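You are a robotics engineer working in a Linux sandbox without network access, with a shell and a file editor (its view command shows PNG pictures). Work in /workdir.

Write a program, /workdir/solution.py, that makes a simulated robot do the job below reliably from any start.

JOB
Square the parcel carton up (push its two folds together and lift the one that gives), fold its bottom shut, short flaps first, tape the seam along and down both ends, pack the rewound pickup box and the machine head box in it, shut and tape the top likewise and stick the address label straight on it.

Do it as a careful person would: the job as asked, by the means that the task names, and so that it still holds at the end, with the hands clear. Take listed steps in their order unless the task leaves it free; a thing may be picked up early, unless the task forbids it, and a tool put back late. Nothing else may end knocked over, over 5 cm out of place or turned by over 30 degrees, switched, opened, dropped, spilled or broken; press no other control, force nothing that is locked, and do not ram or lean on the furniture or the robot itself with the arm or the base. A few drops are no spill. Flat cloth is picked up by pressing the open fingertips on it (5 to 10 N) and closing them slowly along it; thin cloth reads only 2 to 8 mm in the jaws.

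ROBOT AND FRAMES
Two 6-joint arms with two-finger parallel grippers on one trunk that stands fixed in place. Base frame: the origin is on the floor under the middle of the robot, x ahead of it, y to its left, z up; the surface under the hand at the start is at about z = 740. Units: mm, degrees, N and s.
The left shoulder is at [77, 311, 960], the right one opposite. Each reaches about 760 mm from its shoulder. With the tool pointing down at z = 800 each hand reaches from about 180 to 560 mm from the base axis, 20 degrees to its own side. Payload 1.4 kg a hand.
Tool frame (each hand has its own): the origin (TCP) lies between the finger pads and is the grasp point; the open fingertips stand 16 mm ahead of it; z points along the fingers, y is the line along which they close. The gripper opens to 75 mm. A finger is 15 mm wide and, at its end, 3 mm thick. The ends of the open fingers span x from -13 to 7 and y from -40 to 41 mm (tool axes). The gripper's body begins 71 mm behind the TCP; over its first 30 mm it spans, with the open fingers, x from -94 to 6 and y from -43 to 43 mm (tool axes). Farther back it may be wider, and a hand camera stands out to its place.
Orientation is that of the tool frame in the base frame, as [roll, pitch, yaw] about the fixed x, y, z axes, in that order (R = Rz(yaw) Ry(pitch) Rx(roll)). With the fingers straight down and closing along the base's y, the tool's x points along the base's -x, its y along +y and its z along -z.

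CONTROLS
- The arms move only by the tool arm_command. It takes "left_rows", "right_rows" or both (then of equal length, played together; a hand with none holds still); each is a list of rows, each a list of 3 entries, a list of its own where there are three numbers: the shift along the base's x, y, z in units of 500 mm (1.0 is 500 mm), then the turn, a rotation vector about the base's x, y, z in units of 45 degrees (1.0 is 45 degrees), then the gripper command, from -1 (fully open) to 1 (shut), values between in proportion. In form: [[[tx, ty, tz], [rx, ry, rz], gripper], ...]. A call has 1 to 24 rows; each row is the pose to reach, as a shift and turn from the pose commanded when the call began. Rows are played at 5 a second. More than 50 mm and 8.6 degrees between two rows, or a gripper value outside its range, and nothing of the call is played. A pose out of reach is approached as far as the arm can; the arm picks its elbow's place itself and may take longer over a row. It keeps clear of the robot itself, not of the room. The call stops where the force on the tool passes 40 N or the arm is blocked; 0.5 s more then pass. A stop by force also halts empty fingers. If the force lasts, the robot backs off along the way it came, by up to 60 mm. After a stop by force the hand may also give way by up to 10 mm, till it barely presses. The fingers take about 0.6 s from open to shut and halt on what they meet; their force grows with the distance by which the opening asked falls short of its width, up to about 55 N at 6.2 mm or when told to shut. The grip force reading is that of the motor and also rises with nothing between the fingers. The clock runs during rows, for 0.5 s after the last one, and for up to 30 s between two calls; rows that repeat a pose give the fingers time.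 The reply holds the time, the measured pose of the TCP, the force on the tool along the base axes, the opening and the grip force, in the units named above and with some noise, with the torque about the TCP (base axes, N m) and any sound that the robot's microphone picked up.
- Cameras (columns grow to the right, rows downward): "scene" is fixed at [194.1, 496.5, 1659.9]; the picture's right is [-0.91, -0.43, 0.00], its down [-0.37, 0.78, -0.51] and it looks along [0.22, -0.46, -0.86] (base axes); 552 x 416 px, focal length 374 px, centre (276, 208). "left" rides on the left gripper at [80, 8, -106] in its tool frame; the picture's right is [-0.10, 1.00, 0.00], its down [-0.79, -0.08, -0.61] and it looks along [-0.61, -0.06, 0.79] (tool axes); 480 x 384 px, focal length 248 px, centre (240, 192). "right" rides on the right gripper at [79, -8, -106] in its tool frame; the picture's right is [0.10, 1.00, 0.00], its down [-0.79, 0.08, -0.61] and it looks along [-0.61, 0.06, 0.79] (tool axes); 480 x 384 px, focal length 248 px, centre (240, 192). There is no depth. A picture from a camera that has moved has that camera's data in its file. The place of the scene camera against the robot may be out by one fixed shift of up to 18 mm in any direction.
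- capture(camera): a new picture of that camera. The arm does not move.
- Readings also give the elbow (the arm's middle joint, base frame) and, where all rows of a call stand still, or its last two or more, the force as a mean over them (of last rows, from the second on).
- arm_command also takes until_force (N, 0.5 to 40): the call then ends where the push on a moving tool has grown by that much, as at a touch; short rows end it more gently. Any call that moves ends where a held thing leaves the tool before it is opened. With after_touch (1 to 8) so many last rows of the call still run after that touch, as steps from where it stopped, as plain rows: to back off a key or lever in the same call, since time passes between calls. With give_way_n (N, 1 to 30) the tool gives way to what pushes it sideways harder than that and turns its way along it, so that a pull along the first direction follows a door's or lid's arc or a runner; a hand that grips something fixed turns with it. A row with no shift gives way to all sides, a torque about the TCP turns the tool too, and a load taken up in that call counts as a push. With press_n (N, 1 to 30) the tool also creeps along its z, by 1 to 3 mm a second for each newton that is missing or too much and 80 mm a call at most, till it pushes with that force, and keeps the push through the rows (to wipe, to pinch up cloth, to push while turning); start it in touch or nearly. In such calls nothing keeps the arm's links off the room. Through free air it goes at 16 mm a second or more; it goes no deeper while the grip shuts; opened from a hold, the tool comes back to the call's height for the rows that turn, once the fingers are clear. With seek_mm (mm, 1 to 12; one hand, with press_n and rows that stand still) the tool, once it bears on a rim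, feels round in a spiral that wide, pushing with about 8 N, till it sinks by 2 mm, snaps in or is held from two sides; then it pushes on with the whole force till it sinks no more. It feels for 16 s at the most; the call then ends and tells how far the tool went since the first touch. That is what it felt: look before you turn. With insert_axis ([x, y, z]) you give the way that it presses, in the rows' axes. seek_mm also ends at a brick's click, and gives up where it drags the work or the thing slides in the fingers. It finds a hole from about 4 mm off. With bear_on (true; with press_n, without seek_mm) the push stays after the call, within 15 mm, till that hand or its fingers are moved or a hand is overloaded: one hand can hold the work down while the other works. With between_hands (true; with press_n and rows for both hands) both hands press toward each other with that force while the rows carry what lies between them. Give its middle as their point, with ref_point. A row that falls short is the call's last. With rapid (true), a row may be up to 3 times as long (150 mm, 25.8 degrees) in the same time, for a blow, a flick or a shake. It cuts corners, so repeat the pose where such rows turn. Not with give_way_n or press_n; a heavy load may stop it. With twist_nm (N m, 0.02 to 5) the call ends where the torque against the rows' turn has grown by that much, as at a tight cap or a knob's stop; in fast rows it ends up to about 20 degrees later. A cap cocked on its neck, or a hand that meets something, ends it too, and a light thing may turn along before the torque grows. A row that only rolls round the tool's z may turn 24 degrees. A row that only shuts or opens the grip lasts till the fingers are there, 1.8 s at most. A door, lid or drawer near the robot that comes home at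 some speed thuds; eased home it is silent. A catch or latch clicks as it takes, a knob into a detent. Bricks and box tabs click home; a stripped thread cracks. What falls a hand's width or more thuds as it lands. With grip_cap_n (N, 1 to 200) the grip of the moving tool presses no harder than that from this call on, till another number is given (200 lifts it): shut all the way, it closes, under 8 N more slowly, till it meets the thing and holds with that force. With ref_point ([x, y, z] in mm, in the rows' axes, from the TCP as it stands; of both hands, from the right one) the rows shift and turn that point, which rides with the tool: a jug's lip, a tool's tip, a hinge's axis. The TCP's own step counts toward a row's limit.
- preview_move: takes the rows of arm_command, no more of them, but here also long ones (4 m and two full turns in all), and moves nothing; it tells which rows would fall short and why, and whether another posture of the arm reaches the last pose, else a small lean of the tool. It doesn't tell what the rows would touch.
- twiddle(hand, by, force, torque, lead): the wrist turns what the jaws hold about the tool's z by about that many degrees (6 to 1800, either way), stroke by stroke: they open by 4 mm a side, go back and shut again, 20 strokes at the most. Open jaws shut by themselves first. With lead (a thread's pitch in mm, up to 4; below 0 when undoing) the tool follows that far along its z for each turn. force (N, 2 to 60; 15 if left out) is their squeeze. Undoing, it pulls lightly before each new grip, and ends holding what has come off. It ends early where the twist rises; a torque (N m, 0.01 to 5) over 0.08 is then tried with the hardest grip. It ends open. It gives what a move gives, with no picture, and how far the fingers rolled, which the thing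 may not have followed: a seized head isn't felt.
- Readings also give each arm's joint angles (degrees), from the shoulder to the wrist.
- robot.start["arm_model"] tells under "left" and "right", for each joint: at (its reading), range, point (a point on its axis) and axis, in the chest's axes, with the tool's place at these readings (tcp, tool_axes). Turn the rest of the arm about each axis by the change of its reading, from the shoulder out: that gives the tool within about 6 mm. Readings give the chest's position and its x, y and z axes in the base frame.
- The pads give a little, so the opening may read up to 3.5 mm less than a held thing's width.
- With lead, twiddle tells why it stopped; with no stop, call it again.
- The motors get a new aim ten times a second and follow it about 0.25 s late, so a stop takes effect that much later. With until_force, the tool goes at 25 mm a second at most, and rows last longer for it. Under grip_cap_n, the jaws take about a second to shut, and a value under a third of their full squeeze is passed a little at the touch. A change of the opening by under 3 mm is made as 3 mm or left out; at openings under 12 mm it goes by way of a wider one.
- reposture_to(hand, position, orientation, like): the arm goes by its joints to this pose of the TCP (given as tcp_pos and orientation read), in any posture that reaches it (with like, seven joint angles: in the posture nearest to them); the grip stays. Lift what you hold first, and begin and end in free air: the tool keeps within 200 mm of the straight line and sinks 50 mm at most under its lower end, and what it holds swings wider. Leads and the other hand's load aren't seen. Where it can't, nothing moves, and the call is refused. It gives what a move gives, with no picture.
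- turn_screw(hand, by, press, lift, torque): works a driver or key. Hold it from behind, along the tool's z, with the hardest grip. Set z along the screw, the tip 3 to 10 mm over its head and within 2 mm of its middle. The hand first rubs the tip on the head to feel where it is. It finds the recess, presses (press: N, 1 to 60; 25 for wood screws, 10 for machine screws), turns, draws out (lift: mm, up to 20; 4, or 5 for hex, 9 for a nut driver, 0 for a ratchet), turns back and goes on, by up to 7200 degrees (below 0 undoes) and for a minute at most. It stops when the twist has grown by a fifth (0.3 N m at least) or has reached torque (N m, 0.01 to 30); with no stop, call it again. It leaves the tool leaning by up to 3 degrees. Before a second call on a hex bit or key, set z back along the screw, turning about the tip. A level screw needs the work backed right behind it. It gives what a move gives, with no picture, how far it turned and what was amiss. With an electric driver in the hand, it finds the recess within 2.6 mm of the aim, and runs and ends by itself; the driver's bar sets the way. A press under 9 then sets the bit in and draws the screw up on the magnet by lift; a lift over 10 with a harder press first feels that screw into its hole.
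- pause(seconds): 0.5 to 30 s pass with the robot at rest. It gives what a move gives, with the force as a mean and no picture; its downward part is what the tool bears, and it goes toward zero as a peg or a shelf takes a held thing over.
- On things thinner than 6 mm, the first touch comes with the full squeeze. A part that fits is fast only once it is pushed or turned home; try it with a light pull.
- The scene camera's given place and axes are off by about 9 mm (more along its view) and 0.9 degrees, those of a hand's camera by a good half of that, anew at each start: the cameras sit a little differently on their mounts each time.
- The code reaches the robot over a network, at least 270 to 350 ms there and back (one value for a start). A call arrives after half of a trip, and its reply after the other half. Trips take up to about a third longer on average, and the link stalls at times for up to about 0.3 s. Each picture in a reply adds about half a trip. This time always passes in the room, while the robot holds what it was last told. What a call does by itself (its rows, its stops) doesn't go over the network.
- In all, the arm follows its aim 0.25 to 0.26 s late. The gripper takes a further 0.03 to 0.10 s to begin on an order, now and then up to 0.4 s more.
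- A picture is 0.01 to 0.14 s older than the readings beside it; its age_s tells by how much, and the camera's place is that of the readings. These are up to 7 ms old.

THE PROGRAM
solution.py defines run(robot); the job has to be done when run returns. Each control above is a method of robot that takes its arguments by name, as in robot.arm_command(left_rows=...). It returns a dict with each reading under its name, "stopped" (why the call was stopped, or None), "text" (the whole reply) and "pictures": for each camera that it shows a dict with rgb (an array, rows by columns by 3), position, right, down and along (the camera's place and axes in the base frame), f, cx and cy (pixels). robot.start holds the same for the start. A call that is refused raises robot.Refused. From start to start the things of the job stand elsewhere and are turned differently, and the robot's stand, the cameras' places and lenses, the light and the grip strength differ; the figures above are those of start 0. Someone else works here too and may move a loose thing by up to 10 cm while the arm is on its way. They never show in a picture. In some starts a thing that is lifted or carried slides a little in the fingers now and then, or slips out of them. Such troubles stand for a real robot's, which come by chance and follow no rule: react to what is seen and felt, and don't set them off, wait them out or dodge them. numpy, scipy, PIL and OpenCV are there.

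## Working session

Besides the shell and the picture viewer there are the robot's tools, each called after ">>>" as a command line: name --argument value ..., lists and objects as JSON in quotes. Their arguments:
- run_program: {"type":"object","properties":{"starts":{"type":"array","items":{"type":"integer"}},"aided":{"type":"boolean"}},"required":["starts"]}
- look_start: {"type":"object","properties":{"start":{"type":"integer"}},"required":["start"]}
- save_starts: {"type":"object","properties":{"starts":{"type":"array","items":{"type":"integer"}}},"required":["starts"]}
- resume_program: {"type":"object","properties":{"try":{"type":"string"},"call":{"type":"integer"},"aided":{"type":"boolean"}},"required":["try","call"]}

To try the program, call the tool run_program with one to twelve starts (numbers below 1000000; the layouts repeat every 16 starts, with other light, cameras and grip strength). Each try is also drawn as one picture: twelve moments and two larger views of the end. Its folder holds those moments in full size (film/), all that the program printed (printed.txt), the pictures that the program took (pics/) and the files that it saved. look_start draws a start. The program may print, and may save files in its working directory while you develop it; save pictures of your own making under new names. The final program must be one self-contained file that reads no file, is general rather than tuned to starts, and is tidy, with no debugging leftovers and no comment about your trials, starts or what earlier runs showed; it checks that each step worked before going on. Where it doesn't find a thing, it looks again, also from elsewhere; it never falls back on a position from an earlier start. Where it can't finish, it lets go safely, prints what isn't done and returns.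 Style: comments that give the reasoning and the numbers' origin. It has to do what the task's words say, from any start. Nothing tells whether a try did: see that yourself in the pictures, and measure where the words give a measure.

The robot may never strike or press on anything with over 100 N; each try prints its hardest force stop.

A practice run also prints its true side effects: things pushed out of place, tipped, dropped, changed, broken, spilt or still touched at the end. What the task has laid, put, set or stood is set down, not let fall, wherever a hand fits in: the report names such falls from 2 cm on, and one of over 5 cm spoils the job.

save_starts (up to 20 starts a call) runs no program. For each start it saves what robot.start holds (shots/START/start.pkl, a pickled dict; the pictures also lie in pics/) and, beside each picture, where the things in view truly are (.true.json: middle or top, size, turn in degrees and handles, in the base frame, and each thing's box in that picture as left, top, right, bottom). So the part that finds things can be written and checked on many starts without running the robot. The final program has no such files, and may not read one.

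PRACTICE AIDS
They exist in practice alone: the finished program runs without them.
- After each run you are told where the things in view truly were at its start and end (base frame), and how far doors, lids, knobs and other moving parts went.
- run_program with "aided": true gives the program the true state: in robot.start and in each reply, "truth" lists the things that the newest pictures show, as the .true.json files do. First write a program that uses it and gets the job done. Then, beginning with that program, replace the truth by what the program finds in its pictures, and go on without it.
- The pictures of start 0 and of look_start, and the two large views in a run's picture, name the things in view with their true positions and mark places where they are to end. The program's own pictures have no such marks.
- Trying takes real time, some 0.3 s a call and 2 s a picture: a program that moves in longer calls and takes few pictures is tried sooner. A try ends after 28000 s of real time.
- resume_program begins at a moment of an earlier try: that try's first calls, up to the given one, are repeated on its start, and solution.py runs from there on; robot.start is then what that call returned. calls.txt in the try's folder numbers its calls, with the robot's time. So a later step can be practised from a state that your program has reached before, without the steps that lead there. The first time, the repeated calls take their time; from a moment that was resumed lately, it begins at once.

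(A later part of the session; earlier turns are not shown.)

```bash
cd /workdir; sed -n 900,1170p job.py
```

```text
        self.note('box down')
        if self.error(hand)[0][2] > 18:
            self.move(hand, *ways[-2::-1], step=15)
            raise Trouble(f'the {self.held[hand]} does not go down')
        self.unload(hand, course[-1])
        self.move(hand, raised(way, -4), raised(way, -4))
        self.grip(hand, opening)
        self.move(hand, raised(way, 30, opening), step=10)
        self.move(hand, *[w._replace(opening=opening) for w in ways[-2::-1]], step=20)
        self.note('box put')

    def taking(self, hand, box, grip):
        """Over the box, at it, and lifted. Upward the reach gets shorter, so the hand draws in a little."""
        way = Way(*within(box, box_grip(*grip)), 75)
        inward = unit((BASE[hand] - way.p) * V(1, 1, 0))
        return [backed(way, 36), way, way._replace(p=way.p + Z * 28 + inward * 4)]

    def rate_taking(self, name, hand, grip, places=None):
        paths = [self.taking(hand, box, grip) for box in places or [self.goods[name]]]
        return np.minimum(self.rate(hand, paths, self.room(name, 'board'), self.things['board']), 20)

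    def pack(self, name, off):
        """The two boxes go in side by side. The hand, 194 mm long with its camera, must keep between
        the short flaps; it may lean toward the middle, off the long wall."""
        size, self.things['carton'] = GOODS[name], self.card()
        boxes, turns = self.room('carton', *GOODS), grid((0, 180), range(-20, 9, 4))

        def course(lean, roll, along, turn, end, tip):
            grip = box_grip(lean, roll, along, turn)
            P, radii = hand_points('right', 60)
            x = (grip.p + P @ grip.R.T)[:, 0]
            middle = (max(size[0] / 2, (x + radii).max()) + min(-size[0] / 2, (x - radii).min())) / 2
            return [Pose(self.carton.at(-middle * cos(end), off * k, size[2] + CARD + 5 - HALF[2] + up),
                         self.carton.R @ exp(X * tip * k) @ Rz(end))
                    for up, k in [(184, .3), (125, .45), (62, 1), (0, 1)]]

        def packing(*option):
            return [Way(*within(box, box_grip(*option[:4])), 60) for box in course(*option)]

        def ease(hand, grip):
            return max((self.rate_taking(name, hand, (*grip, aslant))[0] - abs(aslant) / 3, aslant)
                       for aslant in (0, -10, 10))

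        room = {(hand, grip): self.rate(hand, [packing(*grip, *turn) for turn in turns], boxes, self.card()).max()
                for hand, grip in grid(HANDS, PACKING_GRIPS)}
        packers = [packer for packer in room if room[packer] > min(max(room.values()), 6) - 3]
        if max(ease(*packer)[0] for packer in packers) < (0 if self.done[-1] == 'pack' and name in self.fetched else 9):
            self.fetched.add(name)
            return self.bring_near(name, packers)
        hand, grip = max(packers, key=lambda packer: min(ease(*packer)[0], 15) + room[packer] - packer[1][0] / 10)
        option = self.plan(hand, packing, [(*grip, *turn) for turn in turns], boxes, self.card())
        score, aslant = ease(hand, grip)
        self.planned(hand, ease, (aslant,), score)
        self.park(OTHER[hand], self.carton.c, self.goods[name].p,
                  ways=packing(*option)[:1] + self.taking(hand, self.goods[name], grip))
        self.take_box(hand, name, (*grip, aslant))
        self.go(hand, packing(*option)[0]._replace(opening=None))
        self.look_at('carton', hand)
        self.put_box(hand, course(*option), size[1] + 10)
        self.packed.append(name)
        del self.things[name]
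        self.find('carton')

    def bring_near(self, name, packers):
        """Sets a box down, on the table or the board, where one of these hands and grips can take it."""
        size, board = GOODS[name], self.things['board'][0]
        places = np.random.default_rng(0).uniform((self.edge + 25, -220, 0), (680, 400, 360), (5000, 3))
        axes = Rotation.from_euler('z', places[:, 2:], degrees=True).as_matrix()

        def corners(scale):
            outline = np.array(grid((-.5, 0, .5), (-.5, .5), (0,))) * size * (*scale, 0)
            return (places * V(1, 1, 0) + Z * (TABLE + 6))[:, None] + outline @ np.swapaxes(axes, 1, 2)

        on_board = box_distance(corners((.6, .9)), board).max(1) < 0
        outside = corners((1.15, 1.8)) + Z * 14 * on_board[:, None, None]
        free = (clearance(outside, 0, self.room(name), 0) > 5) & (corners((.6, 1))[..., 0].min(1) > self.edge)
        places = [Pose(V(x, y, TABLE + size[2] + board.size[2] * up), R)
                  for (x, y, _), R, up in zip(places[free], axes[free], on_board[free])]
        then = np.max([self.rate_taking(name, *packer, places) for packer in packers], 0)
        good = np.flatnonzero(then > then.max() - 8)
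        places, then = [places[i] for i in good], then[good]

        def first(hand, grip):
            lean, _, along, _, aslant = grip
            return self.rate_taking(name, hand, grip)[0], abs(lean) / 12 + abs(along) / 10 + abs(aslant) / 3

        def best_place(hand, grip):
            score, cost = first(hand, grip)
            there = np.minimum(then, self.rate_taking(name, hand, grip[:4], places))
            merit = (min(score, there.max()) + there - cost
                     - [np.linalg.norm(box.p - self.goods[name].p) / 150 for box in places])
            return merit.max(), min(score, there[merit.argmax()]), merit.argmax(), hand, grip

        options = grid(HANDS, grid((-15, 0, 15, 28, 40, 50), (0,), (0, -25), (0, 180), (0, -12, 12)))
        options.sort(key=lambda option: -np.subtract(*first(*option)))
        _, score, place, hand, grip = max(best_place(*option) for option in options[:8])
        place = places[place]
        self.planned(hand, best_place, (*place.p, azimuth(place.R[:, 0]), *grip), score)
        self.park(OTHER[hand], self.goods[name].p, place.p, ways=self.taking(hand, place, grip))
        self.take_box(hand, name, grip)
        self.put_box(hand, [Pose(place.p + Z * 28, place.R), place])
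        self.look_at(name, hand)

    # ------------------------------------------------------------ the label

    def stick_label(self):
        """Peels the label off by the end that overhangs the feeder's lip, and lays it on a long flap."""
        def grip(skew, tilt, roll, back=0):
            """In the label's frame, x toward the feeder. The lip lies 20 mm from the free end."""
            tip = V(-43 - 6.5 * abs(sin(skew)), -np.clip(skew / 60, -1, 1) * 20, 0) - heading(skew) * back
            return Pose(*at_tip(tip, tool(skew, tilt, roll))[:2])

        def target(along, flap, turn):
            return Pose(self.carton.top(along, flap * 28), self.carton.R @ Rz(turn))

        def labelling(*option):
            take = Way(*within(self.label, grip(*option[:3])), 30)
            lay = Way(*within(target(*option[3:]), grip(*option[:3])), 30)
            return [Way(*within(self.label, grip(*option[:3], 45)), 30), take, raised(take, 70),
                    raised(lay, 70), raised(lay, 18)]

        def best_hand():
            scores = {hand: self.rate(hand, [labelling(*o) for o in options], self.room('carton'),
                                      self.things['carton']).max() for hand in HANDS}
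            return max((min(scores[hand], 10), hand == 'left', hand) for hand in HANDS)

        # Coming from the side, the finger's straight edge has to face the feeder.
        options = [o for o in grid(range(-105, 106, 15), (45, 58, 70), (90, -90), (-40, 0, 40), (1, -1), (0, 180))
                   if o[0] * o[2] <= 0]
        for _ in range(3):
            if best_hand()[0] > 6:
                break
            self.swing(azimuth(self.carton.R[:, 0]) - 25)
        carton, hand = self.carton, best_hand()[2]
        boxes, near = self.room('carton'), self.things['carton']
        option = self.plan(hand, labelling, options, boxes, near,
                           lambda skew, tilt, roll, along, *_: abs(skew) / 30 + (70 - tilt) / 6 + abs(along) / 15)
        self.park(OTHER[hand], carton.c, self.label.p, ways=labelling(*option)[2:4])
        self.go(hand, labelling(*option)[0])
        self.confirm('feeder', hand)
        self.move(hand, *labelling(*option)[:2], step=10)
        self.note('at label')
        self.grip(hand, 0)
        away = -self.label.R[:, 0]
        self.shift(hand, away * 30 + Z * 45, step=6)
        self.shift(hand, away * 30 + Z * 50, step=15)
        self.landmarks.pop('feeder')
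        self.note('peeled')
        hold = grip(*option[:3])
        corners = np.array(grid((-57, 57), (-38, 38), (0,))) - np.outer([0, 0, 1, 1], Z * 65)
        self.carries[hand] = (corners - hold.p) @ hold.R, np.zeros(4)
        goal = target(*option[3:])
        lay, back = Way(*within(goal, hold), 0, FREE), -goal.R[:, 0]
        self.go(hand, raised(lay, 85)._replace(p=lay.p + Z * 85 - back * 15))
        self.note('over')
        self.move(hand, Way(lay.p + Z * 55 - back * 15), Way(lay.p + Z * 25 - back * 4), Way(lay.p + Z * 8), step=6)
        self.note('laid')
        self.carries[hand] = None
        self.grip(hand, 14)
        self.shift(hand, -lay.R[:, 2] * V(1, 1, 0) * 30, step=6)
        self.shift(hand, Z * 60, step=20)
        self.note('released')

        def dabbing(az, tilt, roll):
            return [at_tip(goal.p + goal.R @ V(x, y, up), tool(az, tilt, roll), -Z * 6 * (not up))
                    for x, y in [(40, 0), (0, 0), (-42, 0), (-42, 24), (-42, -24)] for up in (12, 0, 12)]

        option = self.plan(hand, dabbing, grid(range(-180, 180, 30), (15, 30, 45), (-90, 0, 90)),
                           boxes + self.arm(OTHER[hand]), near,
                           lambda az, tilt, roll: tilt / 10)
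        self.go(hand, raised(dabbing(*option)[0], 20))
        self.move(hand, *dabbing(*option), step=12)
        self.shift(hand, Z * 50)
        self.note('labelled')
        self.label_on = goal
        self.find('carton')

    # ------------------------------------------------------------ the whole job

    def choose_spot(self):
        """Both arms work best on a carton near the robot, its seam about toward the left shoulder.
        It must stand on the table, clear of the board, with room for the gun at its left end."""
        def seam(x, y):
            return azimuth(BASE['left'] - V(x, y, 0)) + 1

        def cost(x, y):
            outline = V(x, y, TABLE + 10) + np.array(grid((-114, 0, 114), (-79, 0, 79), (0,))) @ Rz(seam(x, y)).T
            nose = V(x, y, TABLE + 40) + heading(seam(x, y)) * 150
            tight = (max(32 - clearance(outline, 0, self.things['board'], 0), 0)
                     + max(55 - clearance(np.vstack([nose, outline]), 0, self.things['feeder'], 0), 0))
            return np.hypot(x - 157, y) + 10 * tight

        x, y = min(grid(max(self.edge + 92, 360) + V(0, 15, 30), range(-300, -119, 10)), key=lambda o: cost(*o))
        self.spot, self.seam = V(x, y, TABLE), seam(x, y)

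    def next_step(self):
        """What is to be done follows from what has been seen, so a step that hasn't worked comes up again."""
        carton, flaps = self.carton, self.flaps
        if self.gun_home is None:
            return self.turn_gun,
        place = self.gun_home if self.taped == 2 else self.gun_rest
        astray = (np.linalg.norm(middle_of('gun', place) - middle_of('gun', self.gun)) > 25
                  or self.gun.R[:, 0] @ place.R[:, 0] < cos(14))
        if self.holding and (self.held['right'] or not astray or self.rate_gun(TAPING, self.gun) > 5):
            return self.tape,
        if astray:
            return self.move_gun, place
        if self.taped == 2:
            return None if self.label_on else (self.stick_label,)
        if carton is None:
            return self.square_up,
        if carton.R[2, 2] < .5:
            return self.stand_up,
        if self.taped and carton.foot == ON_FLAPS:
            return (self.swing, 98) if azimuth(carton.R[:, 0]) > 108 and self.done[-2:] != ['swing'] * 2 else (self.roll_over,)
        unfolded = [side for side in ('left', 'right') if flaps[side] < 50]
        if self.off_spot(*[(28, 4.5), (45, 14), (28, 9)][len(unfolded)]):
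            return self.bring_to_spot,
        for name, off in zip(reversed(GOODS), (-30, 23) * self.taped):
            if name not in self.packed:
                return self.pack, name, off
        for side, most in ('far', 30), ('near', 14):
            if unfolded and side in self.pinched or flaps[side] > (7 if unfolded else most):
                return self.flare, side
        return (self.fold_short, unfolded[0]) if unfolded else (self.shut,)

    def let_go_safely(self):
        """Takes all force off, and sets down what a hand carries. A hand that keeps the flaps shut stays."""
        self.stretch = .06
        for hand in HANDS[self.holding:]:
            name = self.held[hand]
            if name and self.opening(hand) < (10 if name == 'gun' else GOODS[name][1] - 6.5):
                fallen = within(Pose(*self.pose(hand)), inverse(self.hold))
                self.unload(hand, Pose(V(*fallen.p[:2], self.whereabouts(name).p[2]), fallen.R))
                self.lost.add(name)
            if not self.held[hand]:
                self.load[hand], self.carries[hand] = (0.0, 0 * Z), None
            self.move(hand, Way(*self.pose(hand), push=FREE))
            if not self.held[hand] and self.opening(hand) > .9:
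                self.grip(hand, min(self.opening(hand) + 30, 75))
        for hand in HANDS[self.holding:]:
            self.move(hand, backed(raised(self.want[hand], 25), 25 * (not self.held[hand])), step=15)
        for hand, name in self.held.items():
            if name in GOODS:
                self.put_box(hand, [Pose(self.goods[name].p + Z * 28, self.goods[name].R), self.goods[name]])
            elif name and not self.holding:
                self.put_gun(self.gun_home if self.taped == 2 and self.rate_gun(self.hold, self.gun_home) > 5 else self.gun_rest)

    def regroup(self):
        self.let_go_safely()
        for name in sorted(self.lost - {'carton'}):
            self.find(name, HANDS[self.holding:], 220)
        if not self.holding:
            self.find('carton')

    def work(self, step=None):
        tries, step = Counter(), step or self.next_step()
        while step:
            key = step[0].__name__, self.taped, *[arg for arg in step[1:] if isinstance(arg, str)]
            tries[key] += 1
            if tries[key] > {'square_up': 8, 'bring_to_spot': 8, 'regroup': 14}.get(key[0], 5):
                raise Trouble(f'{key[0]} does not succeed')
            self.begin(step)
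            try:
                step[0](*step[1:])
                self.done.append(key[0])
                step = self.next_step()
            except Trouble as trouble:
                self.troubled(trouble)
                step = self.next_step() if isinstance(trouble, Moved) else (self.regroup,)
```

```bash
cd /workdir; f=runs/092_start100/log.txt; n=$(grep -n "== tape2" $f | head -1 | cut -d: -f1); sed -n "$((n-3)),$((n+62))p" $f | cut -c1-170
```

```text
#500 t1048 closing far 87 5 l:e[0 0 1]F[-1 -1 -5]o0 
#502 t1049 folded far l:e[0 0 3]F[-0 -2 -7]o0 | bB=90 bT=90 fB=90 fT=90 lB=90 lT=90 lW=90 rB=90 rT=90 in[360 -122 748] y-52 t90
#506 t1058 shut l:e[5 -2 4]F[-1 0 -7]o50 r:e[-2 -1 -2]F[-0 -0 1]o0 | bB=90 bT=90 fB=90 fT=89 lB=90 lT=90 lW=90 rB=90 rT=90 in[360 -122 748] y-52 t90
== tape2 call 506 t1058 real 1620 | bB=90 bT=90 fB=90 fT=89 lB=90 lT=90 lW=90 rB=90 rT=90 in[360 -122 748] y-52 t90
   see #510 gun 2v [598 -604 21] err[-3 2 0] o0.59 i0.63 s0.23
#513 t1075 gun taken r:e[2 -1 -1]F[-1 -0 0]o22 
   see #515 carton 2v [354 -121 128 90 90 90 90 89]  o0.84 i0.93 s0.65
   see #519 tape 1v [1 79] true 0 o0.93 i0.98 s0.60
#520 t1091 roll [-140 -0 -54] [-0 -1 -0] 
#521 t1093 roll [-118 0 -56] [6 -0 -1] RIP
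#522 t1095 roll [-125 1 -19] [6 -0 1] RIP
#523 t1096 roll [-109 -8 8] [2 1 0] 
#524 t1098 roll [-94 4 6] [-0 -0 -7] RIP
#525 t1101 roll [-36 -1 12] [0 -0 -6] RIP
   see #526 tape 1v [-2 39] true -2 o0.87 i0.98 s0.59
   plan left pressing (0, 58, -90, 35, -60) 24
#532 t1115 held down l:e[-3 1 -2]F[0 -0 -15]o0 | bB=90 bT=90 fB=90 fT=90 lB=90 lT=90 lW=90 rB=90 rT=90 RIP in[360 -122 748] y-52 t90
#534 t1122 roll [76 -1 12] [1 0 -6] RIP
#535 t1124 roll [93 -2 12] [0 -0 -5] 
#536 t1125 roll [100 -1 11] [0 -1 -4] RIP
#537 t1126 roll [105 -1 12] [1 1 -4] 
#538 t1127 roll [132 -6 -1] [-1 -1 -3] 
#539 t1130 roll [132 -2 -18] [-1 -2 -0] 
#540 t1131 roll [130 -4 -14] [-2 1 -0] 
#541 t1132 roll [124 -1 -10] [-3 1 -0] 
#542 t1133 roll [122 -0 -7] [-6 0 -1] RIP
  #543 ! heard: rip, snap, rip
#543 t1135 roll [126 0 -41] [-7 -1 -1] 
#544 t1136 roll [125 -1 -47] [-7 -1 -1] 
#545 t1138 roll [124 -2 -50] [-6 -0 -1] RIP
  #546 ! heard: snap
#546 t1140 roll [126 -3 -44] [-8 -2 -3] 
#547 t1142 roll [163 1 -51] [-0 -1 -0] 
   plan left parking (-10, 260, 50, 10) 22
  TROUBLE the tape has torn @ tape:759 lay_strip:874
== regroup2 call 553 t1155 real 1847 | bB=90 bT=90 fB=90 fT=90 lB=90 lT=90 lW=90 rB=90 rT=90 in[360 -122 748] y-52 t90
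== tape2 call 555 t1157 real 1851 | bB=90 bT=90 fB=90 fT=90 lB=90 lT=90 lW=90 rB=90 rT=90 in[360 -122 748] y-52 t90
   plan left parking (-10, 260, 50, 10) 22
   see #560 carton 1v [354 -121 128 89 90 90 90 89]  o0.85 i0.81 s0.95
   see #564 carton 2v [353 -121 128 90 90 90 90 90]  o0.85 i0.83 s0.71
   see #566 tape 1v [1 85] true -2 o0.86 i0.82 s0.62
#567 t1184 roll [-140 -1 -54] [-0 -0 -0] 
#568 t1186 roll [-118 1 -55] [6 -1 -2] RIP
#569 t1188 roll [-124 -1 -19] [6 0 2] RIP
#570 t1190 roll [-104 -9 9] [1 0 -0] RIP
#571 t1192 roll [-94 2 6] [-0 -0 -7] RIP
#572 t1195 roll [-37 -2 12] [1 0 -6] RIP
   see #573 tape 1v [-1 40] true -1 o0.80 i0.81 s0.63
   plan left pressing (0, 58, -105, 35, -90) 23
#580 t1211 held down l:e[0 1 -3]F[0 -0 -15]o0 | bB=90 bT=90 fB=90 fT=90 lB=90 lT=90 lW=90 rB=90 rT=90 in[360 -122 748] y-52 t90
#582 t1218 roll [76 -1 11] [1 1 -5] RIP
#583 t1220 roll [91 -1 12] [1 1 -4] RIP
#584 t1221 roll [100 -1 11] [1 0 -4] RIP
#585 t1222 roll [105 -2 11] [1 2 -4] 
#586 t1224 roll [131 -6 -1] [-1 -1 -3] 
#587 t1226 roll [131 -4 -16] [-1 -0 0] 
#588 t1227 roll [130 -4 -13] [-2 -0 -0] 
#589 t1228 roll [124 -1 -11] [-2 2 -0] 
#590 t1229 roll [121 -0 -7] [-6 1 -1] RIP
  #591 ! heard: rip, snap, rip
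#591 t1231 roll [126 -1 -40] [-7 0 -2] 
#592 t1232 roll [126 -1 -47] [-7 -1 -1] 
#593 t1234 roll [125 -2 -49] [-6 0 -1] RIP
  #594 ! heard: snap
#594 t1236 roll [126 -4 -46] [-7 -0 -2] 
#595 t1238 roll [164 -1 -50] [-0 -0 -0] 
```

```bash
cd /workdir; cat core.py
```

```text
import copy
import functools
import itertools
import re
from collections import Counter, namedtuple

import cv2
import numpy as np
from scipy.linalg import block_diag
from scipy.optimize import least_squares
from scipy.sparse.csgraph import dijkstra
from scipy.spatial.transform import Rotation


# ---------------------------------------------------------------- geometry

def V(*a):
    return np.array(a, float)


X, Y, Z = np.eye(3)
HANDS = ('left', 'right')
OTHER = {'left': 'right', 'right': 'left'}
TABLE = 740.0


def unit(v):
    return np.asarray(v, float) / np.linalg.norm(v)


def sin(deg):
    return np.sin(np.radians(deg))


def cos(deg):
    return np.cos(np.radians(deg))


def exp(turn):
    """Rotation matrix of a rotation vector in degrees."""
    return cv2.Rodrigues(np.radians(turn))[0]


def log(R):
    return np.degrees(Rotation.from_matrix(R).as_rotvec())


def Rz(deg):
    return exp(Z * deg)


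def heading(deg):
    return V(cos(deg), sin(deg), 0)


def azimuth(v):
    return np.degrees(np.arctan2(v[1], v[0]))


def wrap(deg, period=360):
    return (deg + period / 2) % period - period / 2


def cross(a, b):
    return V(a[1] * b[2] - a[2] * b[1], a[2] * b[0] - a[0] * b[2], a[0] * b[1] - a[1] * b[0])


def frame(z, x):
    """Axes with this z, and x as near to the given one as can be."""
    z = unit(z)
    x = unit(x - z * (x @ z))
    return np.array([x, cross(z, x), z]).T


def blend(A, B, t):
    return exp(log(B @ A.T) * t) @ A


DOWN = frame(-Z, -X)


def tool(az, tilt, roll=0):
    """Fingers leaning by tilt from straight down toward az; at roll 0 the camera trails."""
    return Rz(az) @ exp(-Y * tilt) @ DOWN @ Rz(roll)


Box = namedtuple('Box', 'c R size')


def box_distance(P, box):
    d = np.abs((P - box.c) @ box.R) - np.asarray(box.size) / 2
    return np.linalg.norm(np.maximum(d, 0), axis=-1) + np.minimum(d.max(-1), 0)


# ---------------------------------------------------------------- the arms

# Link lengths and joint ranges as robot.start["arm_model"] gives them.
BASE = {'left': V(60, 300, 960), 'right': V(60, -300, 960)}
UPPER, FORE, WRIST, CRANK = 264.0, 252.2, 74.0, 13.76
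HAND = V(44, 0, 166.3)
Q_MIN, Q_MAX = V(-140, -88, 2, -88, -88, -118), V(140, 118, 175, 88, 88, 118)
# Each joint is a spring (N m/rad): torque reading over deflection.
STIFFNESS = V(80, 80, 80, 10, 10, 10)
TIP = V(0, 0, 16)


def ik(hand, p, R):
    """Joint angles, least margin to a limit (degrees) and points along the links; takes stacks."""
    W = p - R @ HAND - BASE[hand]
    a = np.arctan2(W[..., 1], W[..., 0])
    ca, sa = np.cos(a), np.sin(a)

    def in_plane(v):
        return ca * v[..., 0] + sa * v[..., 1], ca * v[..., 1] - sa * v[..., 0], v[..., 2]

    def point(r, z):
        return BASE[hand] + np.stack([(20 + r) * ca, (20 + r) * sa, z], -1)

    zx, zy, zz = in_plane(R[..., 2])
    xx, xy, xz = in_plane(R[..., 0])
    yaw, pitch = np.arcsin(np.clip(zy, -1, 1)), np.arctan2(-zz, zx)
    cp, sp = np.cos(pitch), np.sin(pitch)
    roll = np.arctan2(np.cos(yaw) * xy - np.sin(yaw) * (xx * cp - xz * sp), -xx * sp - xz * cp)
    r, z = np.hypot(W[..., 0], W[..., 1]) - 20 - WRIST * cp, W[..., 2] + WRIST * sp
    d = np.hypot(r, z)
    bend = np.arccos(np.clip((d * d - UPPER ** 2 - FORE ** 2) / (2 * UPPER * FORE), -1, 1))
    j2 = np.arctan2(r, z) - np.arctan2(FORE * np.sin(bend), UPPER + FORE * np.cos(bend))
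    j3 = bend + np.radians(CRANK)
    q = np.degrees(np.stack([a, j2, j3, pitch + np.pi / 2 - j2 - j3, yaw, roll], -1))
    margin = np.minimum(np.minimum(q - Q_MIN, Q_MAX - q).min(-1), (UPPER + FORE - d) / 2)
    elbow, wrist, last = point(UPPER * np.sin(j2), UPPER * np.cos(j2)), point(r, z), W + BASE[hand]
    motor = last + 55 * np.stack([sp * ca, sp * sa, cp], -1)
    links = np.stack([elbow, .67 * elbow + .33 * wrist, .33 * elbow + .67 * wrist, wrist, last, motor], -2)
    return q, margin, links


def fk(hand, q):
    """TCP and axes at these joint angles; takes stacks."""
    a, j2, j3, j4, yaw, roll = np.moveaxis(q, -1, 0)[..., None]
    fore, pitch = j2 + j3 - CRANK, j2 + j3 + j4 - 90
    out, side = cos(a) * X + sin(a) * Y, cos(a) * Y - sin(a) * X
    ahead, below = cos(pitch) * out - sin(pitch) * Z, -sin(pitch) * out - cos(pitch) * Z
    last = (BASE[hand] + out * (20 + UPPER * sin(j2) + FORE * sin(fore))
            + Z * (UPPER * cos(j2) + FORE * cos(fore)) + WRIST * ahead)
    z, y = cos(yaw) * ahead + sin(yaw) * side, cos(yaw) * side - sin(yaw) * ahead
    x = cos(roll) * below + sin(roll) * y
    R = np.stack([x, np.cross(z, x), z], -1)
    return last + R @ HAND, R


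def jacobian(hand, q):
    """Rows: the TCP's shift (m) and turn (rad) for one radian of each joint."""
    p, R = fk(hand, q)
    A, pitch = Rz(q[0]), q[1] + q[2] + q[3] - 90
    shoulder = BASE[hand] + 20 * A[:, 0]
    elbow = shoulder + A @ V(sin(q[1]), 0, cos(q[1])) * UPPER
    last = p - R @ HAND
    wrist = last - A @ V(cos(pitch), 0, -sin(pitch)) * WRIST
    axes = np.array([Z, A[:, 1], A[:, 1], A[:, 1], A @ V(sin(pitch), 0, cos(pitch)), R[:, 2]])
    points = np.array([BASE[hand], shoulder, elbow, wrist, last, last])
    return np.vstack([np.cross(axes, p - points).T / 1000, axes.T])


def wrench(force, arm=0 * Z):
    """Force (N) and torque (N m) about the TCP, for a force that acts arm (mm) away from it."""
    return np.concatenate([force, cross(arm, force) / 1000])


@functools.lru_cache(None)
def hand_points(hand, opening):
    """Balls (middles in tool axes, radii) that cover the fin-shaped fingers, body and camera."""
    balls = []
    for side in (-1, 1):
        for z, x0, x1, thick in [(15, -7, 6, 3), (0, -17, 7, 4), (-18, -32, 8, 7), (-38, -50, 10, 14),
                                 (-50, -68, 11, 18), (-60, -92, 12, 21), (-70, -92, 12, 21)]:
            for x in np.linspace(x0, x1, 2 + int((x1 - x0) / 30)):
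                balls += [(x, side * opening / 2, z, 0), (x, side * (opening / 2 + thick), z, 0)]
    balls += [(x, y, z, 0) for x in (-90, -44, 6) for y in (-43, 0, 43) for z in (-71, -85)]
    balls += [(-44, 0, -105, 30), (-44, 0, -135, 30), (-72, 0, -95, 18), (10, 0, -110, 8),
              (45, 0, -110, 8), (82, 8 if hand == 'left' else -8, -108, 18)]
    balls = np.array(balls, float)
    return balls[:, :3], balls[:, 3]


def arm_balls(hand, p, R, opening):
    """Balls that cover hand and arm at these poses, their radii, and the joint margin."""
    _, margin, links = ik(hand, p, R)
    P, radii = hand_points(hand, opening)
    P = p[..., None, :] + P @ np.swapaxes(R, -1, -2)
    return np.concatenate([P, links], -2), np.r_[radii, 45, 38, 38, 42, 35, 36], margin


# The robot's own platform and mast, measured in the scene camera's pictures.
BODY = [Box(V(40, 0, 873), np.eye(3), (250, 850, 50)), Box(V(-40, 0, 1300), np.eye(3), (70, 70, 850)),
        *[Box(base - Z * 25, np.eye(3), (130, 130, 110)) for base in BASE.values()]]


def clearance(P, radii, boxes, floor=TABLE):
    """Least distance of each set of balls from the table and the boxes."""
    d = (P[..., 2] - radii).min(-1) - floor
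    for box in boxes:
        d = np.minimum(d, (box_distance(P, box) - radii).min(-1))
    return d


def arm_boxes(hand, p, R, opening):
    """The arm as an obstacle for the other one."""
    links = ik(hand, p, R)[2]
    boxes = [Box(p + R @ V(*c), R, size) for c, size in
             [((-5, 0, -4), (26, opening + 12, 40)), ((-21, 0, -34), (62, opening + 28, 22)),
              ((-41, 0, -58), (104, opening + 42, 28)), ((-44, 0, -85), (100, 86, 30)),
              ((-44, 0, -135), (64, 64, 70)), ((50, 0, -108), (100, 44, 36))]]
    for a, b in (BASE[hand], links[0]), (links[0], links[3]), (links[3], links[4]), (links[4], links[5]):
        boxes.append(Box((a + b) / 2, frame(b - a, V(.3, .5, .8)), (76, 76, np.linalg.norm(b - a) + 60)))
    return boxes


def find_route(hand, start, goal, opening, boxes, held=None):
    """Joint angles along a free way between two postures, or None. A roadmap is searched, and
    only the legs of the shortest way are checked. Near its ends the way may be as tight as they are."""
    def room(q):
        p, R = fk(hand, q)
        P, radii, margin = arm_balls(hand, p, R, opening)
        if held is not None:
            P = np.concatenate([P, p[:, None] + held[0] @ np.swapaxes(R, 1, 2)], 1)
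            radii = np.r_[radii, held[1]]
        return np.where(margin > min(3, tightest), clearance(P, radii, boxes), -99), p

    def leg(a, b):
        return a + (b - a) * np.linspace(0, 1, 2 + int(np.abs(b - a) @ lever / 22))[:, None]

    def free(q):
        d, p = room(q)
        near = [e - 2 + .25 * np.linalg.norm(p - at, axis=1) for e, at in zip(ends, places)]
        return d >= np.minimum(wanted, np.minimum(*near))

    lever = V(8, 8, 7, 4, 3, 2)  # about the mm that the hand moves for a degree of each joint
    tightest = min(ik(hand, *fk(hand, q))[1] for q in (start, goal)) - 1
    ends, places = room(np.array([start, goal]))
    random = np.random.default_rng(0)
    for count, wanted in (0, 25), (100, 25), (100, 12), (400, 12), (400, 5):
        nodes = [start, goal]
        for q in start, goal:
            p, R = fk(hand, q)
            for back, up in itertools.product((0, 40, 90), (0, 40, 90, 160)):
                nodes.append(ik(hand, p - R[:, 2] * back + Z * up, R)[0])
        for share in np.linspace(0, 1, 5 if count else 0):
            q = start + (goal - start) * share
            p, R = fk(hand, q)
            for nearer, up in itertools.product((0, 50, 110, 180), (0, 30, 70, 130, 200)):
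                nodes.append(ik(hand, p - heading(q[0]) * nearer + Z * up, R)[0])
        t = random.random((count, 1))
        around = start + (goal - start) * t + random.normal(size=(count, 6)) * V(18, 18, 22, 22, 20, 25)
        nodes = np.vstack([nodes, around + V(0, -12, -5, 0, 0, 0)])
        keep = free(nodes) & (nodes > Q_MIN).all(1) & (nodes < Q_MAX).all(1)
        keep[:2] = True
        nodes = nodes[keep]
        cost = np.linalg.norm((nodes[:, None] - nodes) * lever, axis=2) + 40
        checked = set()
        for _ in range(40 + count // 2):
            length, before = dijkstra(cost, indices=0, return_predecessors=True)
            if not np.isfinite(length[1]):
                break
            route = [1]
            while route[0]:
                route.insert(0, before[route[0]])
            for i, j in zip(route, route[1:]):
                if (i, j) not in checked and not free(leg(nodes[i], nodes[j])).all():
                    cost[i, j] = cost[j, i] = 0
                    break
                checked.add((i, j))
            else:
                return np.vstack([leg(nodes[i], nodes[j])[1:] for i, j in zip(route, route[1:])])
    return None


# A wanted state of a hand: TCP, axes, opening (mm) and the wrench that it is to exert.
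Way = namedtuple('Way', 'p R opening push', defaults=(None,) * 4)
FREE = np.zeros(6)


def fill(last, way):
    """What a way leaves out stays as it was."""
    return Way(*(a if b is None else b for a, b in zip(last, way)))


class Arms:
    """Plays wanted poses on the robot. The joints are springs, so a push or a carried weight
    is made by commanding each joint beyond its wanted angle by torque / stiffness."""

    stretch = .06

    def __init__(self, robot):
        self.robot, self.reply, self.sounds = robot, robot.start, []
        self.load = {h: (0.0, 0 * Z) for h in HANDS}
        self.bias = {h: np.zeros(15) for h in HANDS}  # of the joints (degrees), the arm's place (mm) and its camera's seat
        self.sent = {h: self.reading(h) for h in HANDS}
        self.want = {h: Way(*self.pose(h), 75, FREE) for h in HANDS}

    def call(self, name, **args):
        reply = getattr(self.robot, name)(**args)
        if 'left_tcp_pos' in reply:
            self.reply = reply
        self.sounds += re.findall(r'\w+', ' '.join(re.findall(r'heard:(.*)', reply['text'])))
        return reply

    def heard(self, sound):
        """How often this sound has come since it was last asked for."""
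        count = self.sounds.count(sound)
        self.sounds = [other for other in self.sounds if other != sound]
        return count

    def reading(self, hand):
        R = Rotation.from_euler('xyz', self.reply[hand + '_orientation'], degrees=True).as_matrix()
        return np.array(self.reply[hand + '_tcp_pos'], float), R

    def pose(self, hand):
        p, R = fk(hand, ik(hand, *self.reading(hand))[0] + self.bias[hand][:6])
        return p + self.bias[hand][6:9], R

    def opening(self, hand):
        return self.reply[hand + '_opening']

    def weight(self, hand, R):
        newtons, middle = self.load[hand]
        return wrench(newtons * Z, R @ middle)

    def command(self, hand, way):
        q = ik(hand, way.p - self.bias[hand][6:9], way.R)[0] - self.bias[hand][:6]
        J = jacobian(hand, q)
        bend = J.T @ (way.push + self.weight(hand, way.R)) / STIFFNESS
        # The robot calls an arm blocked once its command lies some 75 mm from it.
        bend *= self.stretch / max(self.stretch, np.linalg.norm(J[:3] @ bend))
        return fk(hand, np.clip(q + np.degrees(bend), Q_MIN + 1, Q_MAX - 1))

    def line(self, hand, ways, step=35, turn=7, start=None):
        """Rows along straight lines through these ways; what a way leaves out stays as it was."""
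        rows, last = [], start or self.want[hand]
        for way in ways:
            way = fill(last, way)
            spin = log(way.R @ last.R.T)
            n = int(np.ceil(max(1, np.linalg.norm(way.p - last.p) / step, np.linalg.norm(spin) / turn,
                                np.linalg.norm(way.push[:3] - last.push[:3]) / 2.5)))
            for t in np.arange(1, n + 1) / n:
                rows.append(Way(last.p + (way.p - last.p) * t, exp(spin * t) @ last.R, way.opening,
                                last.push + (way.push - last.push) * t))
            last = way
        return rows

    def play(self, paths, **options):
        """Plays rows for one hand or both together; returns why it was stopped, or None."""
        paths = {h: list(itertools.accumulate(rows, fill, initial=self.want[h]))[1:] for h, rows in paths.items()}
        n = max(len(rows) for rows in paths.values())
        steps, last = [], dict(self.sent)
        for i in range(n):
            ways = {h: rows[min(i, len(rows) - 1)] for h, rows in paths.items()}
            poses = {h: self.command(h, way) for h, way in ways.items()}
            parts = int(np.ceil(max(max(1, np.linalg.norm(p - last[h][0]) / 48,
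                                        np.linalg.norm(log(R @ last[h][1].T)) / 8.3)
                                    for h, (p, R) in poses.items())))
            for t in np.arange(1, parts + 1) / parts:
                steps.append({h: (last[h][0] + (p - last[h][0]) * t, blend(last[h][1], R, t), ways[h])
                              for h, (p, R) in poses.items()})
            last.update(poses)
        for i in range(0, len(steps), 24):
            chunk = steps[i:i + 24]
            rows = {h + '_rows': self.rows(h, [(*s[h][:2], s[h][2].opening) for s in chunk]) for h in paths}
            reply = self.call('arm_command', **rows, **options)
            for h in paths:
                self.sent[h], self.want[h] = chunk[-1][h][:2], chunk[-1][h][2]
            if reply['stopped'] or 'as far as the arm can' in reply['text']:
                idle = {h: [self.want[h]] for h in HANDS if h not in paths and self.want[h].push.any()}
                self.recover()
                if idle:
                    self.play(idle)
                return reply['stopped'] or 'out of reach'
        return None

    def rows(self, hand, poses):
        p0, R0 = self.sent[hand]
        return [[((p - p0) / 500).tolist(), (log(R @ R0.T) / 45).tolist(), float(np.clip(1 - opening / 37.5, -1, 1))]
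                for p, R, opening in poses]

    def reaches(self, hand, ways, then=()):
        """Asks the robot whether its own guard would let the hand take these ways, and then the other
        hand those. Three rows lead there, and don't count."""
        commands = [self.command(hand, fill(self.want[hand], way)) for way in ways[:12]]
        start, goal = ik(hand, *self.sent[hand])[0], ik(hand, *commands[0])[0]
        poses = {hand: list(zip(*fk(hand, start + (goal - start) * V(.25, .5, .75)[:, None]))) + commands}
        if then:
            other = OTHER[hand]
            poses[other] = [self.sent[other]] * len(poses[hand]) + [self.command(other, way) for way in then]
            poses[hand] += commands[-1:] * len(then)
        try:
            reply = self.call('preview_move', **{h + '_rows': self.rows(h, [(*c, 0) for c in poses[h]]) for h in poses})
        except self.robot.Refused:
            return True
        return all(int(row) <= 3 for row in re.findall(r"row (\d+): the arm would meet", reply['text']))

    def recover(self):
        """After a stop the commanded poses aren't told, so they are set anew to where the hands are."""
        for h in HANDS:
            p, R = self.sent[h] = self.reading(h)
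            self.want[h] = Way(*self.pose(h), self.want[h].opening, FREE)
            try:
                self.call('reposture_to', hand=h, position=self.reply[h + '_tcp_pos'],
                          orientation=self.reply[h + '_orientation'], like=self.reply[h + '_joint angles'])
            except self.robot.Refused:
                # The motors' torque then shows it roughly.
                q = ik(h, p, R)[0]
                felt = np.r_[self.reply[h + '_contact_force'], self.reply[h + '_torque']]
                self.sent[h] = fk(h, q - np.degrees(jacobian(h, q).T @ felt / STIFFNESS))

    def move(self, hand, *ways, step=35, turn=7, **options):
        return self.play({hand: self.line(hand, ways, step, turn)}, **options)

    def move_both(self, left, right, step=35, turn=7):
        return self.play({'left': self.line('left', left, step, turn),
                          'right': self.line('right', right, step, turn)})

    def shift(self, hand, by, **options):
        return self.move(hand, Way(self.want[hand].p + by), **options)

    def grip(self, hand, opening, **options):
        way = self.want[hand]._replace(opening=opening)
        return self.play({hand: [way] * 3}, **options)

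    def error(self, hand):
        """How far the hand is from where it is wanted: shift (mm) and turn (degrees)."""
        (p, R), want = self.pose(hand), self.want[hand]
        return p - want.p, log(R @ want.R.T)

    def exerted(self, hand, point=TIP):
        """The force (N) that the hand exerts at this point of the tool, from the springs' deflection."""
        p, R = self.reading(hand)
        q = ik(hand, p, R)[0]
        J = jacobian(hand, q)
        torque = STIFFNESS * np.radians(ik(hand, *self.sent[hand])[0] - q) - J.T @ self.weight(hand, R)
        A = J.T @ np.array([wrench(e, R @ point) for e in np.eye(3)]).T
        friction = V(.8, .8, .8, .15, .15, .15)
        return np.linalg.lstsq(A / friction[:, None], torque / friction, rcond=None)[0]
```

```bash
cd /workdir; for s in 100 104 105 108 106 109 97; do f=runs/092_start$s/log.txt; echo "#### $s"; awk '/== tape/{c++; print substr($0,1,20); on=0} /held down/{on=1; k=0} on&&c<=2{k++; if(k>3 && k<20 && /roll|heard|TROU/) print substr($0,1,60)} /plan left parking/{on=0}' $f | sed -e 's/ t[0-9]* roll//' | tr '\n' ' ' | sed -e 's/==/\n==/g' | head -3; echo; done
```

```text
#### 100

== tape1 call 214 t4 #244 [99 -1 11] [1 0 -4]  #245 [106 -2 11] [1 0 -4]  #246 [135 -4 -6] [-1 -1 -2]  #247 [129 -3 -14] [-1 -0 -0]  #248 [128 -3 -12] [-2 -0 -0]  #249 [124 -1 -9] [-3 1 -1]  #250 [121 -0 -4] [-7 0 -2] RIP #251 [127 -0 -40] [-7 -2 -2] RIP #252 [126 -1 -47] [-7 -1 -1]  #253 [125 -2 -49] [-6 1 -0]    #254 ! heard: snap #254 [126 -7 -39] [-7 -0 -3]  #255 [163 1 -51] [-0 -0 -0]  
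== tape2 call 506 t1 #536 [100 -1 11] [0 -1 -4] RIP #537 [105 -1 12] [1 1 -4]  #538 [132 -6 -1] [-1 -1 -3]  #539 [132 -2 -18] [-1 -2 -0]  #540 [130 -4 -14] [-2 1 -0]  #541 [124 -1 -10] [-3 1 -0]  #542 [122 -0 -7] [-6 0 -1] RIP   #543 ! heard: rip, snap, rip #543 [126 0 -41] [-7 -1 -1]  #544 [125 -1 -47] [-7 -1 -1]  #545 [124 -2 -50] [-6 -0 -1] RIP   #546 ! heard: snap #546 [126 -3 -44] [-8 -2 -3]  #547 [163 1 -51] [-0 -1 -0]  

#### 104

== tape1 call 278 t5 #308 [103 -4 11] [0 -0 -4]  #309 [106 -3 11] [1 1 -4]  #310 [125 -7 2] [-0 0 -3]  #311 [131 -5 -14] [-2 -1 -1]  #312 [130 -6 -11] [-3 -0 -1]  #313 [123 -1 -11] [-3 1 -0]  #314 [121 2 -7] [-7 -1 -1] RIP #315 [125 -1 -39] [-7 -1 -2] RIP #316 [126 -3 -46] [-7 -0 -1]  #317 [125 -4 -49] [-5 2 0]    #318 ! heard: snap #318 [124 -4 -48] [-5 1 -0]  #319 [164 -2 -50] [1 1 0]  
== tape2 call 641 t1 #671 [102 -3 11] [0 -0 -4] RIP #672 [107 -3 11] [1 0 -4]  #673 [126 -5 3] [-2 -1 -4]  #674 [133 -5 -12] [-3 -2 -2]  #675 [131 -4 -12] [-4 -2 -1]  #676 [124 -1 -11] [-3 0 -0]  #677 [122 -1 -8] [-6 0 -1] RIP #678 [125 -1 -38] [-7 -1 -2] RIP   #679 ! heard: snap, rip #679 [125 -2 -46] [-7 -1 -2]  #680 [164 -1 -50] [-0 0 -0]  

#### 105

== tape1 call 199 t4 #230 [102 -3 11] [0 -0 -4]  #231 [106 -2 11] [1 -0 -4]  #232 [125 -4 -0] [-1 -1 -3]  #233 [131 -6 -15] [-1 1 -0]  #234 [129 -4 -14] [-3 -0 -0]  #235 [124 0 -14] [-3 0 1]  #236 [121 1 -12] [-5 1 0] RIP #237 [125 -0 -40] [-7 -1 -2] RIP #238 [125 -1 -47] [-7 -1 -1]  #239 [124 -4 -49] [-5 2 0]    #240 ! heard: snap #240 [125 -5 -47] [-6 1 -1]  #241 [164 -1 -51] [1 1 1]  
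== tape2 call 565 t1 #594 [80 -3 10] [1 -0 -5]  #595 [95 -3 10] [1 0 -4]    #596 ! heard: rip stops so far: 1, the hardest at 43 N #596 [101 -3 11] [1 0 -4]  #597 [108 -4 11] [1 1 -4]  #598 [129 -6 0] [-1 -1 -3]  #599 [132 -4 -13] [-2 -2 -1]  #600 [132 -5 -14] [-3 -1 -1]  #601 [123 1 -12] [-3 -1 -0]    #602 ! heard: rip stops so far: 1, the hardest at 43 N 

#### 108

== tape1 call 455 t9 #483 [78 -2 10] [2 1 -4]  #484 [92 -2 10] [2 2 -3]    #485 ! heard: rip stops so far: 3 #485 [100 -2 11] [1 1 -4]  #486 [106 -3 11] [2 2 -3]  #487 [132 -6 -2] [-0 -0 -2]  #488 [131 -3 -17] [-1 -1 -0]  #489 [129 -4 -15] [-1 2 0]  #490 [124 -2 -12] [-0 6 1]    #491 ! heard: rip stops so far: 3 
== tape2 call 787 t1 #817 [79 -3 11] [2 1 -5]    #818 ! heard: rip stops so far: 3 #818 [94 -1 10] [-0 -1 -5]  #819 [101 -2 11] [1 -0 -4]  #820 [107 -3 11] [2 2 -4]  #821 [132 -5 -4] [-0 -0 -2]  #822 [130 -3 -15] [-1 -0 -0]  #823 [129 -1 -17] [-3 -2 0]  #824 [124 2 -15] [-4 -3 -0]    #825 ! heard: rip stops so far: 3 

#### 106

== tape1 call 219 t4 
== tape1 call 239 t5 #261 [100 -1 11] [1 0 -4]  #262 [125 -5 -6] [0 1 -1]  #263 [128 -3 -15] [-0 0 0]  #264 [127 -4 -13] [-1 2 -0] RIP #265 [123 -1 -11] [-2 2 -0]  #266 [123 1 -11] [-7 -2 -0]  #267 [125 1 -41] [-7 -1 -2] RIP #268 [125 -1 -47] [-7 -1 -1]  #269 [126 -3 -48] [-6 0 -1]    #270 ! heard: snap #270 [128 -3 -48] [-7 -1 -2]  #271 [162 0 -51] [0 -0 -0]  

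#### 109

== tape1 call 217 t4 #248 [103 -2 11] [-0 -1 -4]  #249 [109 -3 11] [0 0 -4]  #250 [127 -4 -3] [-1 -1 -3]  #251 [131 -3 -13] [-2 -2 -1]  #252 [129 -4 -12] [-3 -0 -1]  #253 [124 1 -12] [-3 -0 -0]  #254 [122 2 -10] [-7 -1 -1] RIP #255 [125 1 -41] [-7 -1 -2] RIP #256 [125 0 -46] [-8 -2 -2]  #257 [124 -2 -49] [-6 -0 -1]    #258 ! heard: snap #258 [125 -4 -47] [-6 -1 -2]  #259 [164 -4 -49] [1 1 0]  
== tape2 call 521 t1 #560 [101 -2 11] [0 -0 -4] RIP #561 [107 -4 11] [1 1 -4]  #562 [129 -8 0] [-0 0 -2]  #563 [131 -5 -13] [-2 -1 -1]  #564 [130 -6 -12] [-3 -0 -0]  #565 [124 -1 -12] [-3 0 0]  #566 [122 1 -11] [-6 -0 -0] RIP #567 [125 2 -40] [-8 -2 -2] RIP   #568 ! heard: snap, rip #568 [125 -1 -48] [-7 -1 -1]  #569 [164 1 -50] [-0 -0 -1]  
#### 97

== tape1 call 203 t4 #233 [101 -0 11] [-1 -3 -5] RIP #234 [105 -1 11] [0 -1 -4]  #235 [113 -1 11] [-0 -1 -5]  #236 [138 -4 -7] [0 -0 -1]  #237 [127 -1 -13] [-2 -3 -1]  #238 [126 -0 -12] [-4 -4 -1]  #239 [124 -0 -12] [-3 0 -0]  #240 [67 24 26] [-1 -1 -0] RIP 
== tape1 call 249 t5 #280 [103 -4 11] [1 1 -4] RIP #281 [105 -3 11] [3 4 -3]  #282 [111 -3 11] [3 4 -3]  #283 [136 -6 -5] [2 3 -0]  #284 [128 -1 -13] [-3 -5 -2]  #285 [126 -0 -15] [-3 -3 -1]  #286 [124 2 -13] [-5 -5 -1]  #287 [116 7 -11] [-9 -9 -1] RIP #288 [125 1 -42] [-8 -3 -2]  #289 [126 1 -51] [-9 -6 -2]  #290 [125 -2 -50] [-5 2 -0]    #291 ! heard: snap #291 [124 -2 -49] [-6 0 -1]  #292 [163 0 -53] [1 2 1]  
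```

```bash
cd /workdir; cat things.py; ls runs/092_start109 runs/092_start109/film | head -50; cat runs/092_start109/printed.txt | tail -5; ls runs | sed 's/_.*//' | uniq -c | tail -14
```

```text
from core import *


# ---------------------------------------------------------------- the things

# Carton: half the distances between the walls' middle planes, half the walls' height, a flap.
HALF = V(111.75, 76.75, 50.5)
FLAP, CARD = 76.0, 3.5
SIDES = {'left': X, 'right': -X, 'near': Y, 'far': -Y}
# From the walls' middle down to the table: on the open flaps, and on the shut bottom.
ON_FLAPS, ON_BOTTOM = HALF[2] + FLAP, HALF[2] + CARD


class Carton(namedtuple('Carton', 'c R foot skew')):
    """Middle of the walls and axes: x along the seam to the left, z out of the end being worked on.
    Skew is the sine of the angle by which the walls are out of square."""

    def at(self, x, y, z):
        return self.c + self.R @ V(x + y * self.skew, y, z)

    def top(self, x, y, z=0):
        return self.at(x, y, ON_BOTTOM - 1 + z)

    def flap(self, side, angle):
        """Middle of the hinge and axes: y out of the outer face, z up the flap. 90 degrees is shut."""
        n = SIDES[side]
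        hinge = n * HALF + Z * (HALF[2] - 4 * abs(n[0]))  # the short flaps fold under the long ones
        up, out = Z * cos(angle) - n * sin(angle), n * cos(angle) + Z * sin(angle)
        return self.at(*hinge), self.R @ np.array([cross(out, up), out, up]).T

    def flap_box(self, side, angle):
        hinge, F = self.flap(side, angle)
        return Box(hinge + F[:, 2] * FLAP / 2, F, (144 if SIDES[side][0] else 214, 12, FLAP))

    def walls(self):
        return [Box(self.at(*(n * (HALF + 4) + Z * (HALF[2] - self.foot) / 2)), self.R,
                    V(227, 157, HALF[2] + self.foot) * (1 - abs(n)) + 12 * abs(n)) for n in SIDES.values()]

    def block(self, flaps=FLAP):
        height = self.foot + HALF[2] + flaps
        return Box(self.at(0, 0, height / 2 - self.foot), self.R, (227 + 157 * abs(self.skew), 157, height))

    def pinch(self, side, angle, along, skew, sign, opening=0):
        """A grip on a long flap's faces, 20 mm from its edge."""
        hinge, F = self.flap(side, angle)
        z = self.R[:, 0] * sin(skew) - F[:, 2] * cos(skew)
        return Way(hinge + F[:, 2] * (FLAP - 20) + self.R[:, 0] * along, frame(z, sign * cross(F[:, 1], z)),
                   opening, FREE)


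def tipped(edge, az, tilt, foot, skew):
    """The carton on its way from lying (0) to standing (90), about the edge that it rolls over."""
    R = exp(heading(az) * (tilt - 90)) @ Rz(az)
    return Carton(edge - Carton(0, R, foot, skew).at(0, HALF[1] + CARD / 2, -foot), R, foot, skew)


def tube(flat, angle):
    """What the carton takes up as it lies on its front wall (x to the right), its side walls at this angle."""
    shift, height = 150 * cos(angle), 150 * sin(angle) + 7
    return [Box(flat.p + flat.R @ V(shift / 2, 0, height / 2), flat.R, (227 + abs(shift), 2 * ON_FLAPS, height))]


# The gun's frame lies in its roller: x from the handle to the nose, y toward the roll, z along the axle.
GUN_PARTS = [((-107, 60, 0), (110, 110, 58)), ((-30, 12, 0), (84, 50, 58)), ((-231, 34.5, 0), (128, 22, 32))]
GUN_BALLS = np.array([(-285, 34.5, 0, 20), (-250, 34.5, 0, 20), (-107, 60, 0, 58), (-50, 15, 0, 32), (0, 0, 0, 28)])
GUN_WEIGHT, GUN_MIDDLE, ROLLER = 4.4, V(-115, 50, 0), 11.0
BOX_WEIGHT = 2.0
GOODS = {'rewound pickup box': V(110, 52, 40), 'machine head box': V(125, 50, 35)}
LABEL = V(114, 76, 0)

Pose = namedtuple('Pose', 'p R')


def within(frame_, inner):
    return Pose(frame_.p + frame_.R @ inner.p, frame_.R @ inner.R)


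def inverse(pose):
    return Pose(-pose.p @ pose.R, pose.R.T)


def gun_boxes(gun):
    return [Box(gun.p + gun.R @ V(*c), gun.R, size) for c, size in GUN_PARTS]


def box_of(name, top):
    return Box(top.p - top.R[:, 2] * GOODS[name][2] / 2, top.R, GOODS[name])


def grown(boxes, by):
    return [Box(b.c, b.R, np.add(b.size, 2 * by)) for b in boxes]


def grid(*axes):
    return list(itertools.product(*axes))
runs/092_start109:
calls.txt
ck_bring_to_spot2_467_t984.70.pkl
ck_flare_far1_131_t275.80.pkl
ck_flare_far2_423_t895.20.pkl
ck_fold_short_left1_147_t305.10.pkl
ck_fold_short_left2_439_t923.20.pkl
ck_fold_short_right1_162_t338.50.pkl
ck_fold_short_right2_452_t952.60.pkl
ck_move_gun3_589_t1237.40.pkl
ck_pack_machine2_335_t717.30.pkl
ck_pack_machine2_352_t749.20.pkl
ck_pack_rewound2_378_t805.50.pkl
ck_pack_rewound2_397_t840.60.pkl
ck_roll_over2_291_t624.40.pkl
ck_shut1_177_t372.20.pkl
ck_shut2_481_t1006.50.pkl
ck_square_up1_40_t84.20.pkl
ck_stand_up1_105_t224.30.pkl
ck_stand_up2_310_t666.40.pkl
ck_stick_label3_603_t1262.80.pkl
ck_swing2_279_t601.50.pkl
ck_tape1_217_t461.60.pkl
ck_tape2_521_t1096.10.pkl
ck_turn_gun1_26_t55.70.pkl
film
film.png
log.txt
pics
printed.txt
rec
solution.py

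runs/092_start109/film:
00_0s.png
01_194s.png
02_453s.png
03_636s.png
04_783s.png
05_924s.png
06_1007s.png
07_1088s.png
08_1167s.png
09_1245s.png
10_1305s.png
11_1345s.png
done
      1 078
     12 079
      7 080
      1 081
      1 082
      1 083
      1 084
      1 085
      1 086
      1 087
      1 088
     12 089
      2 091
     12 092
```

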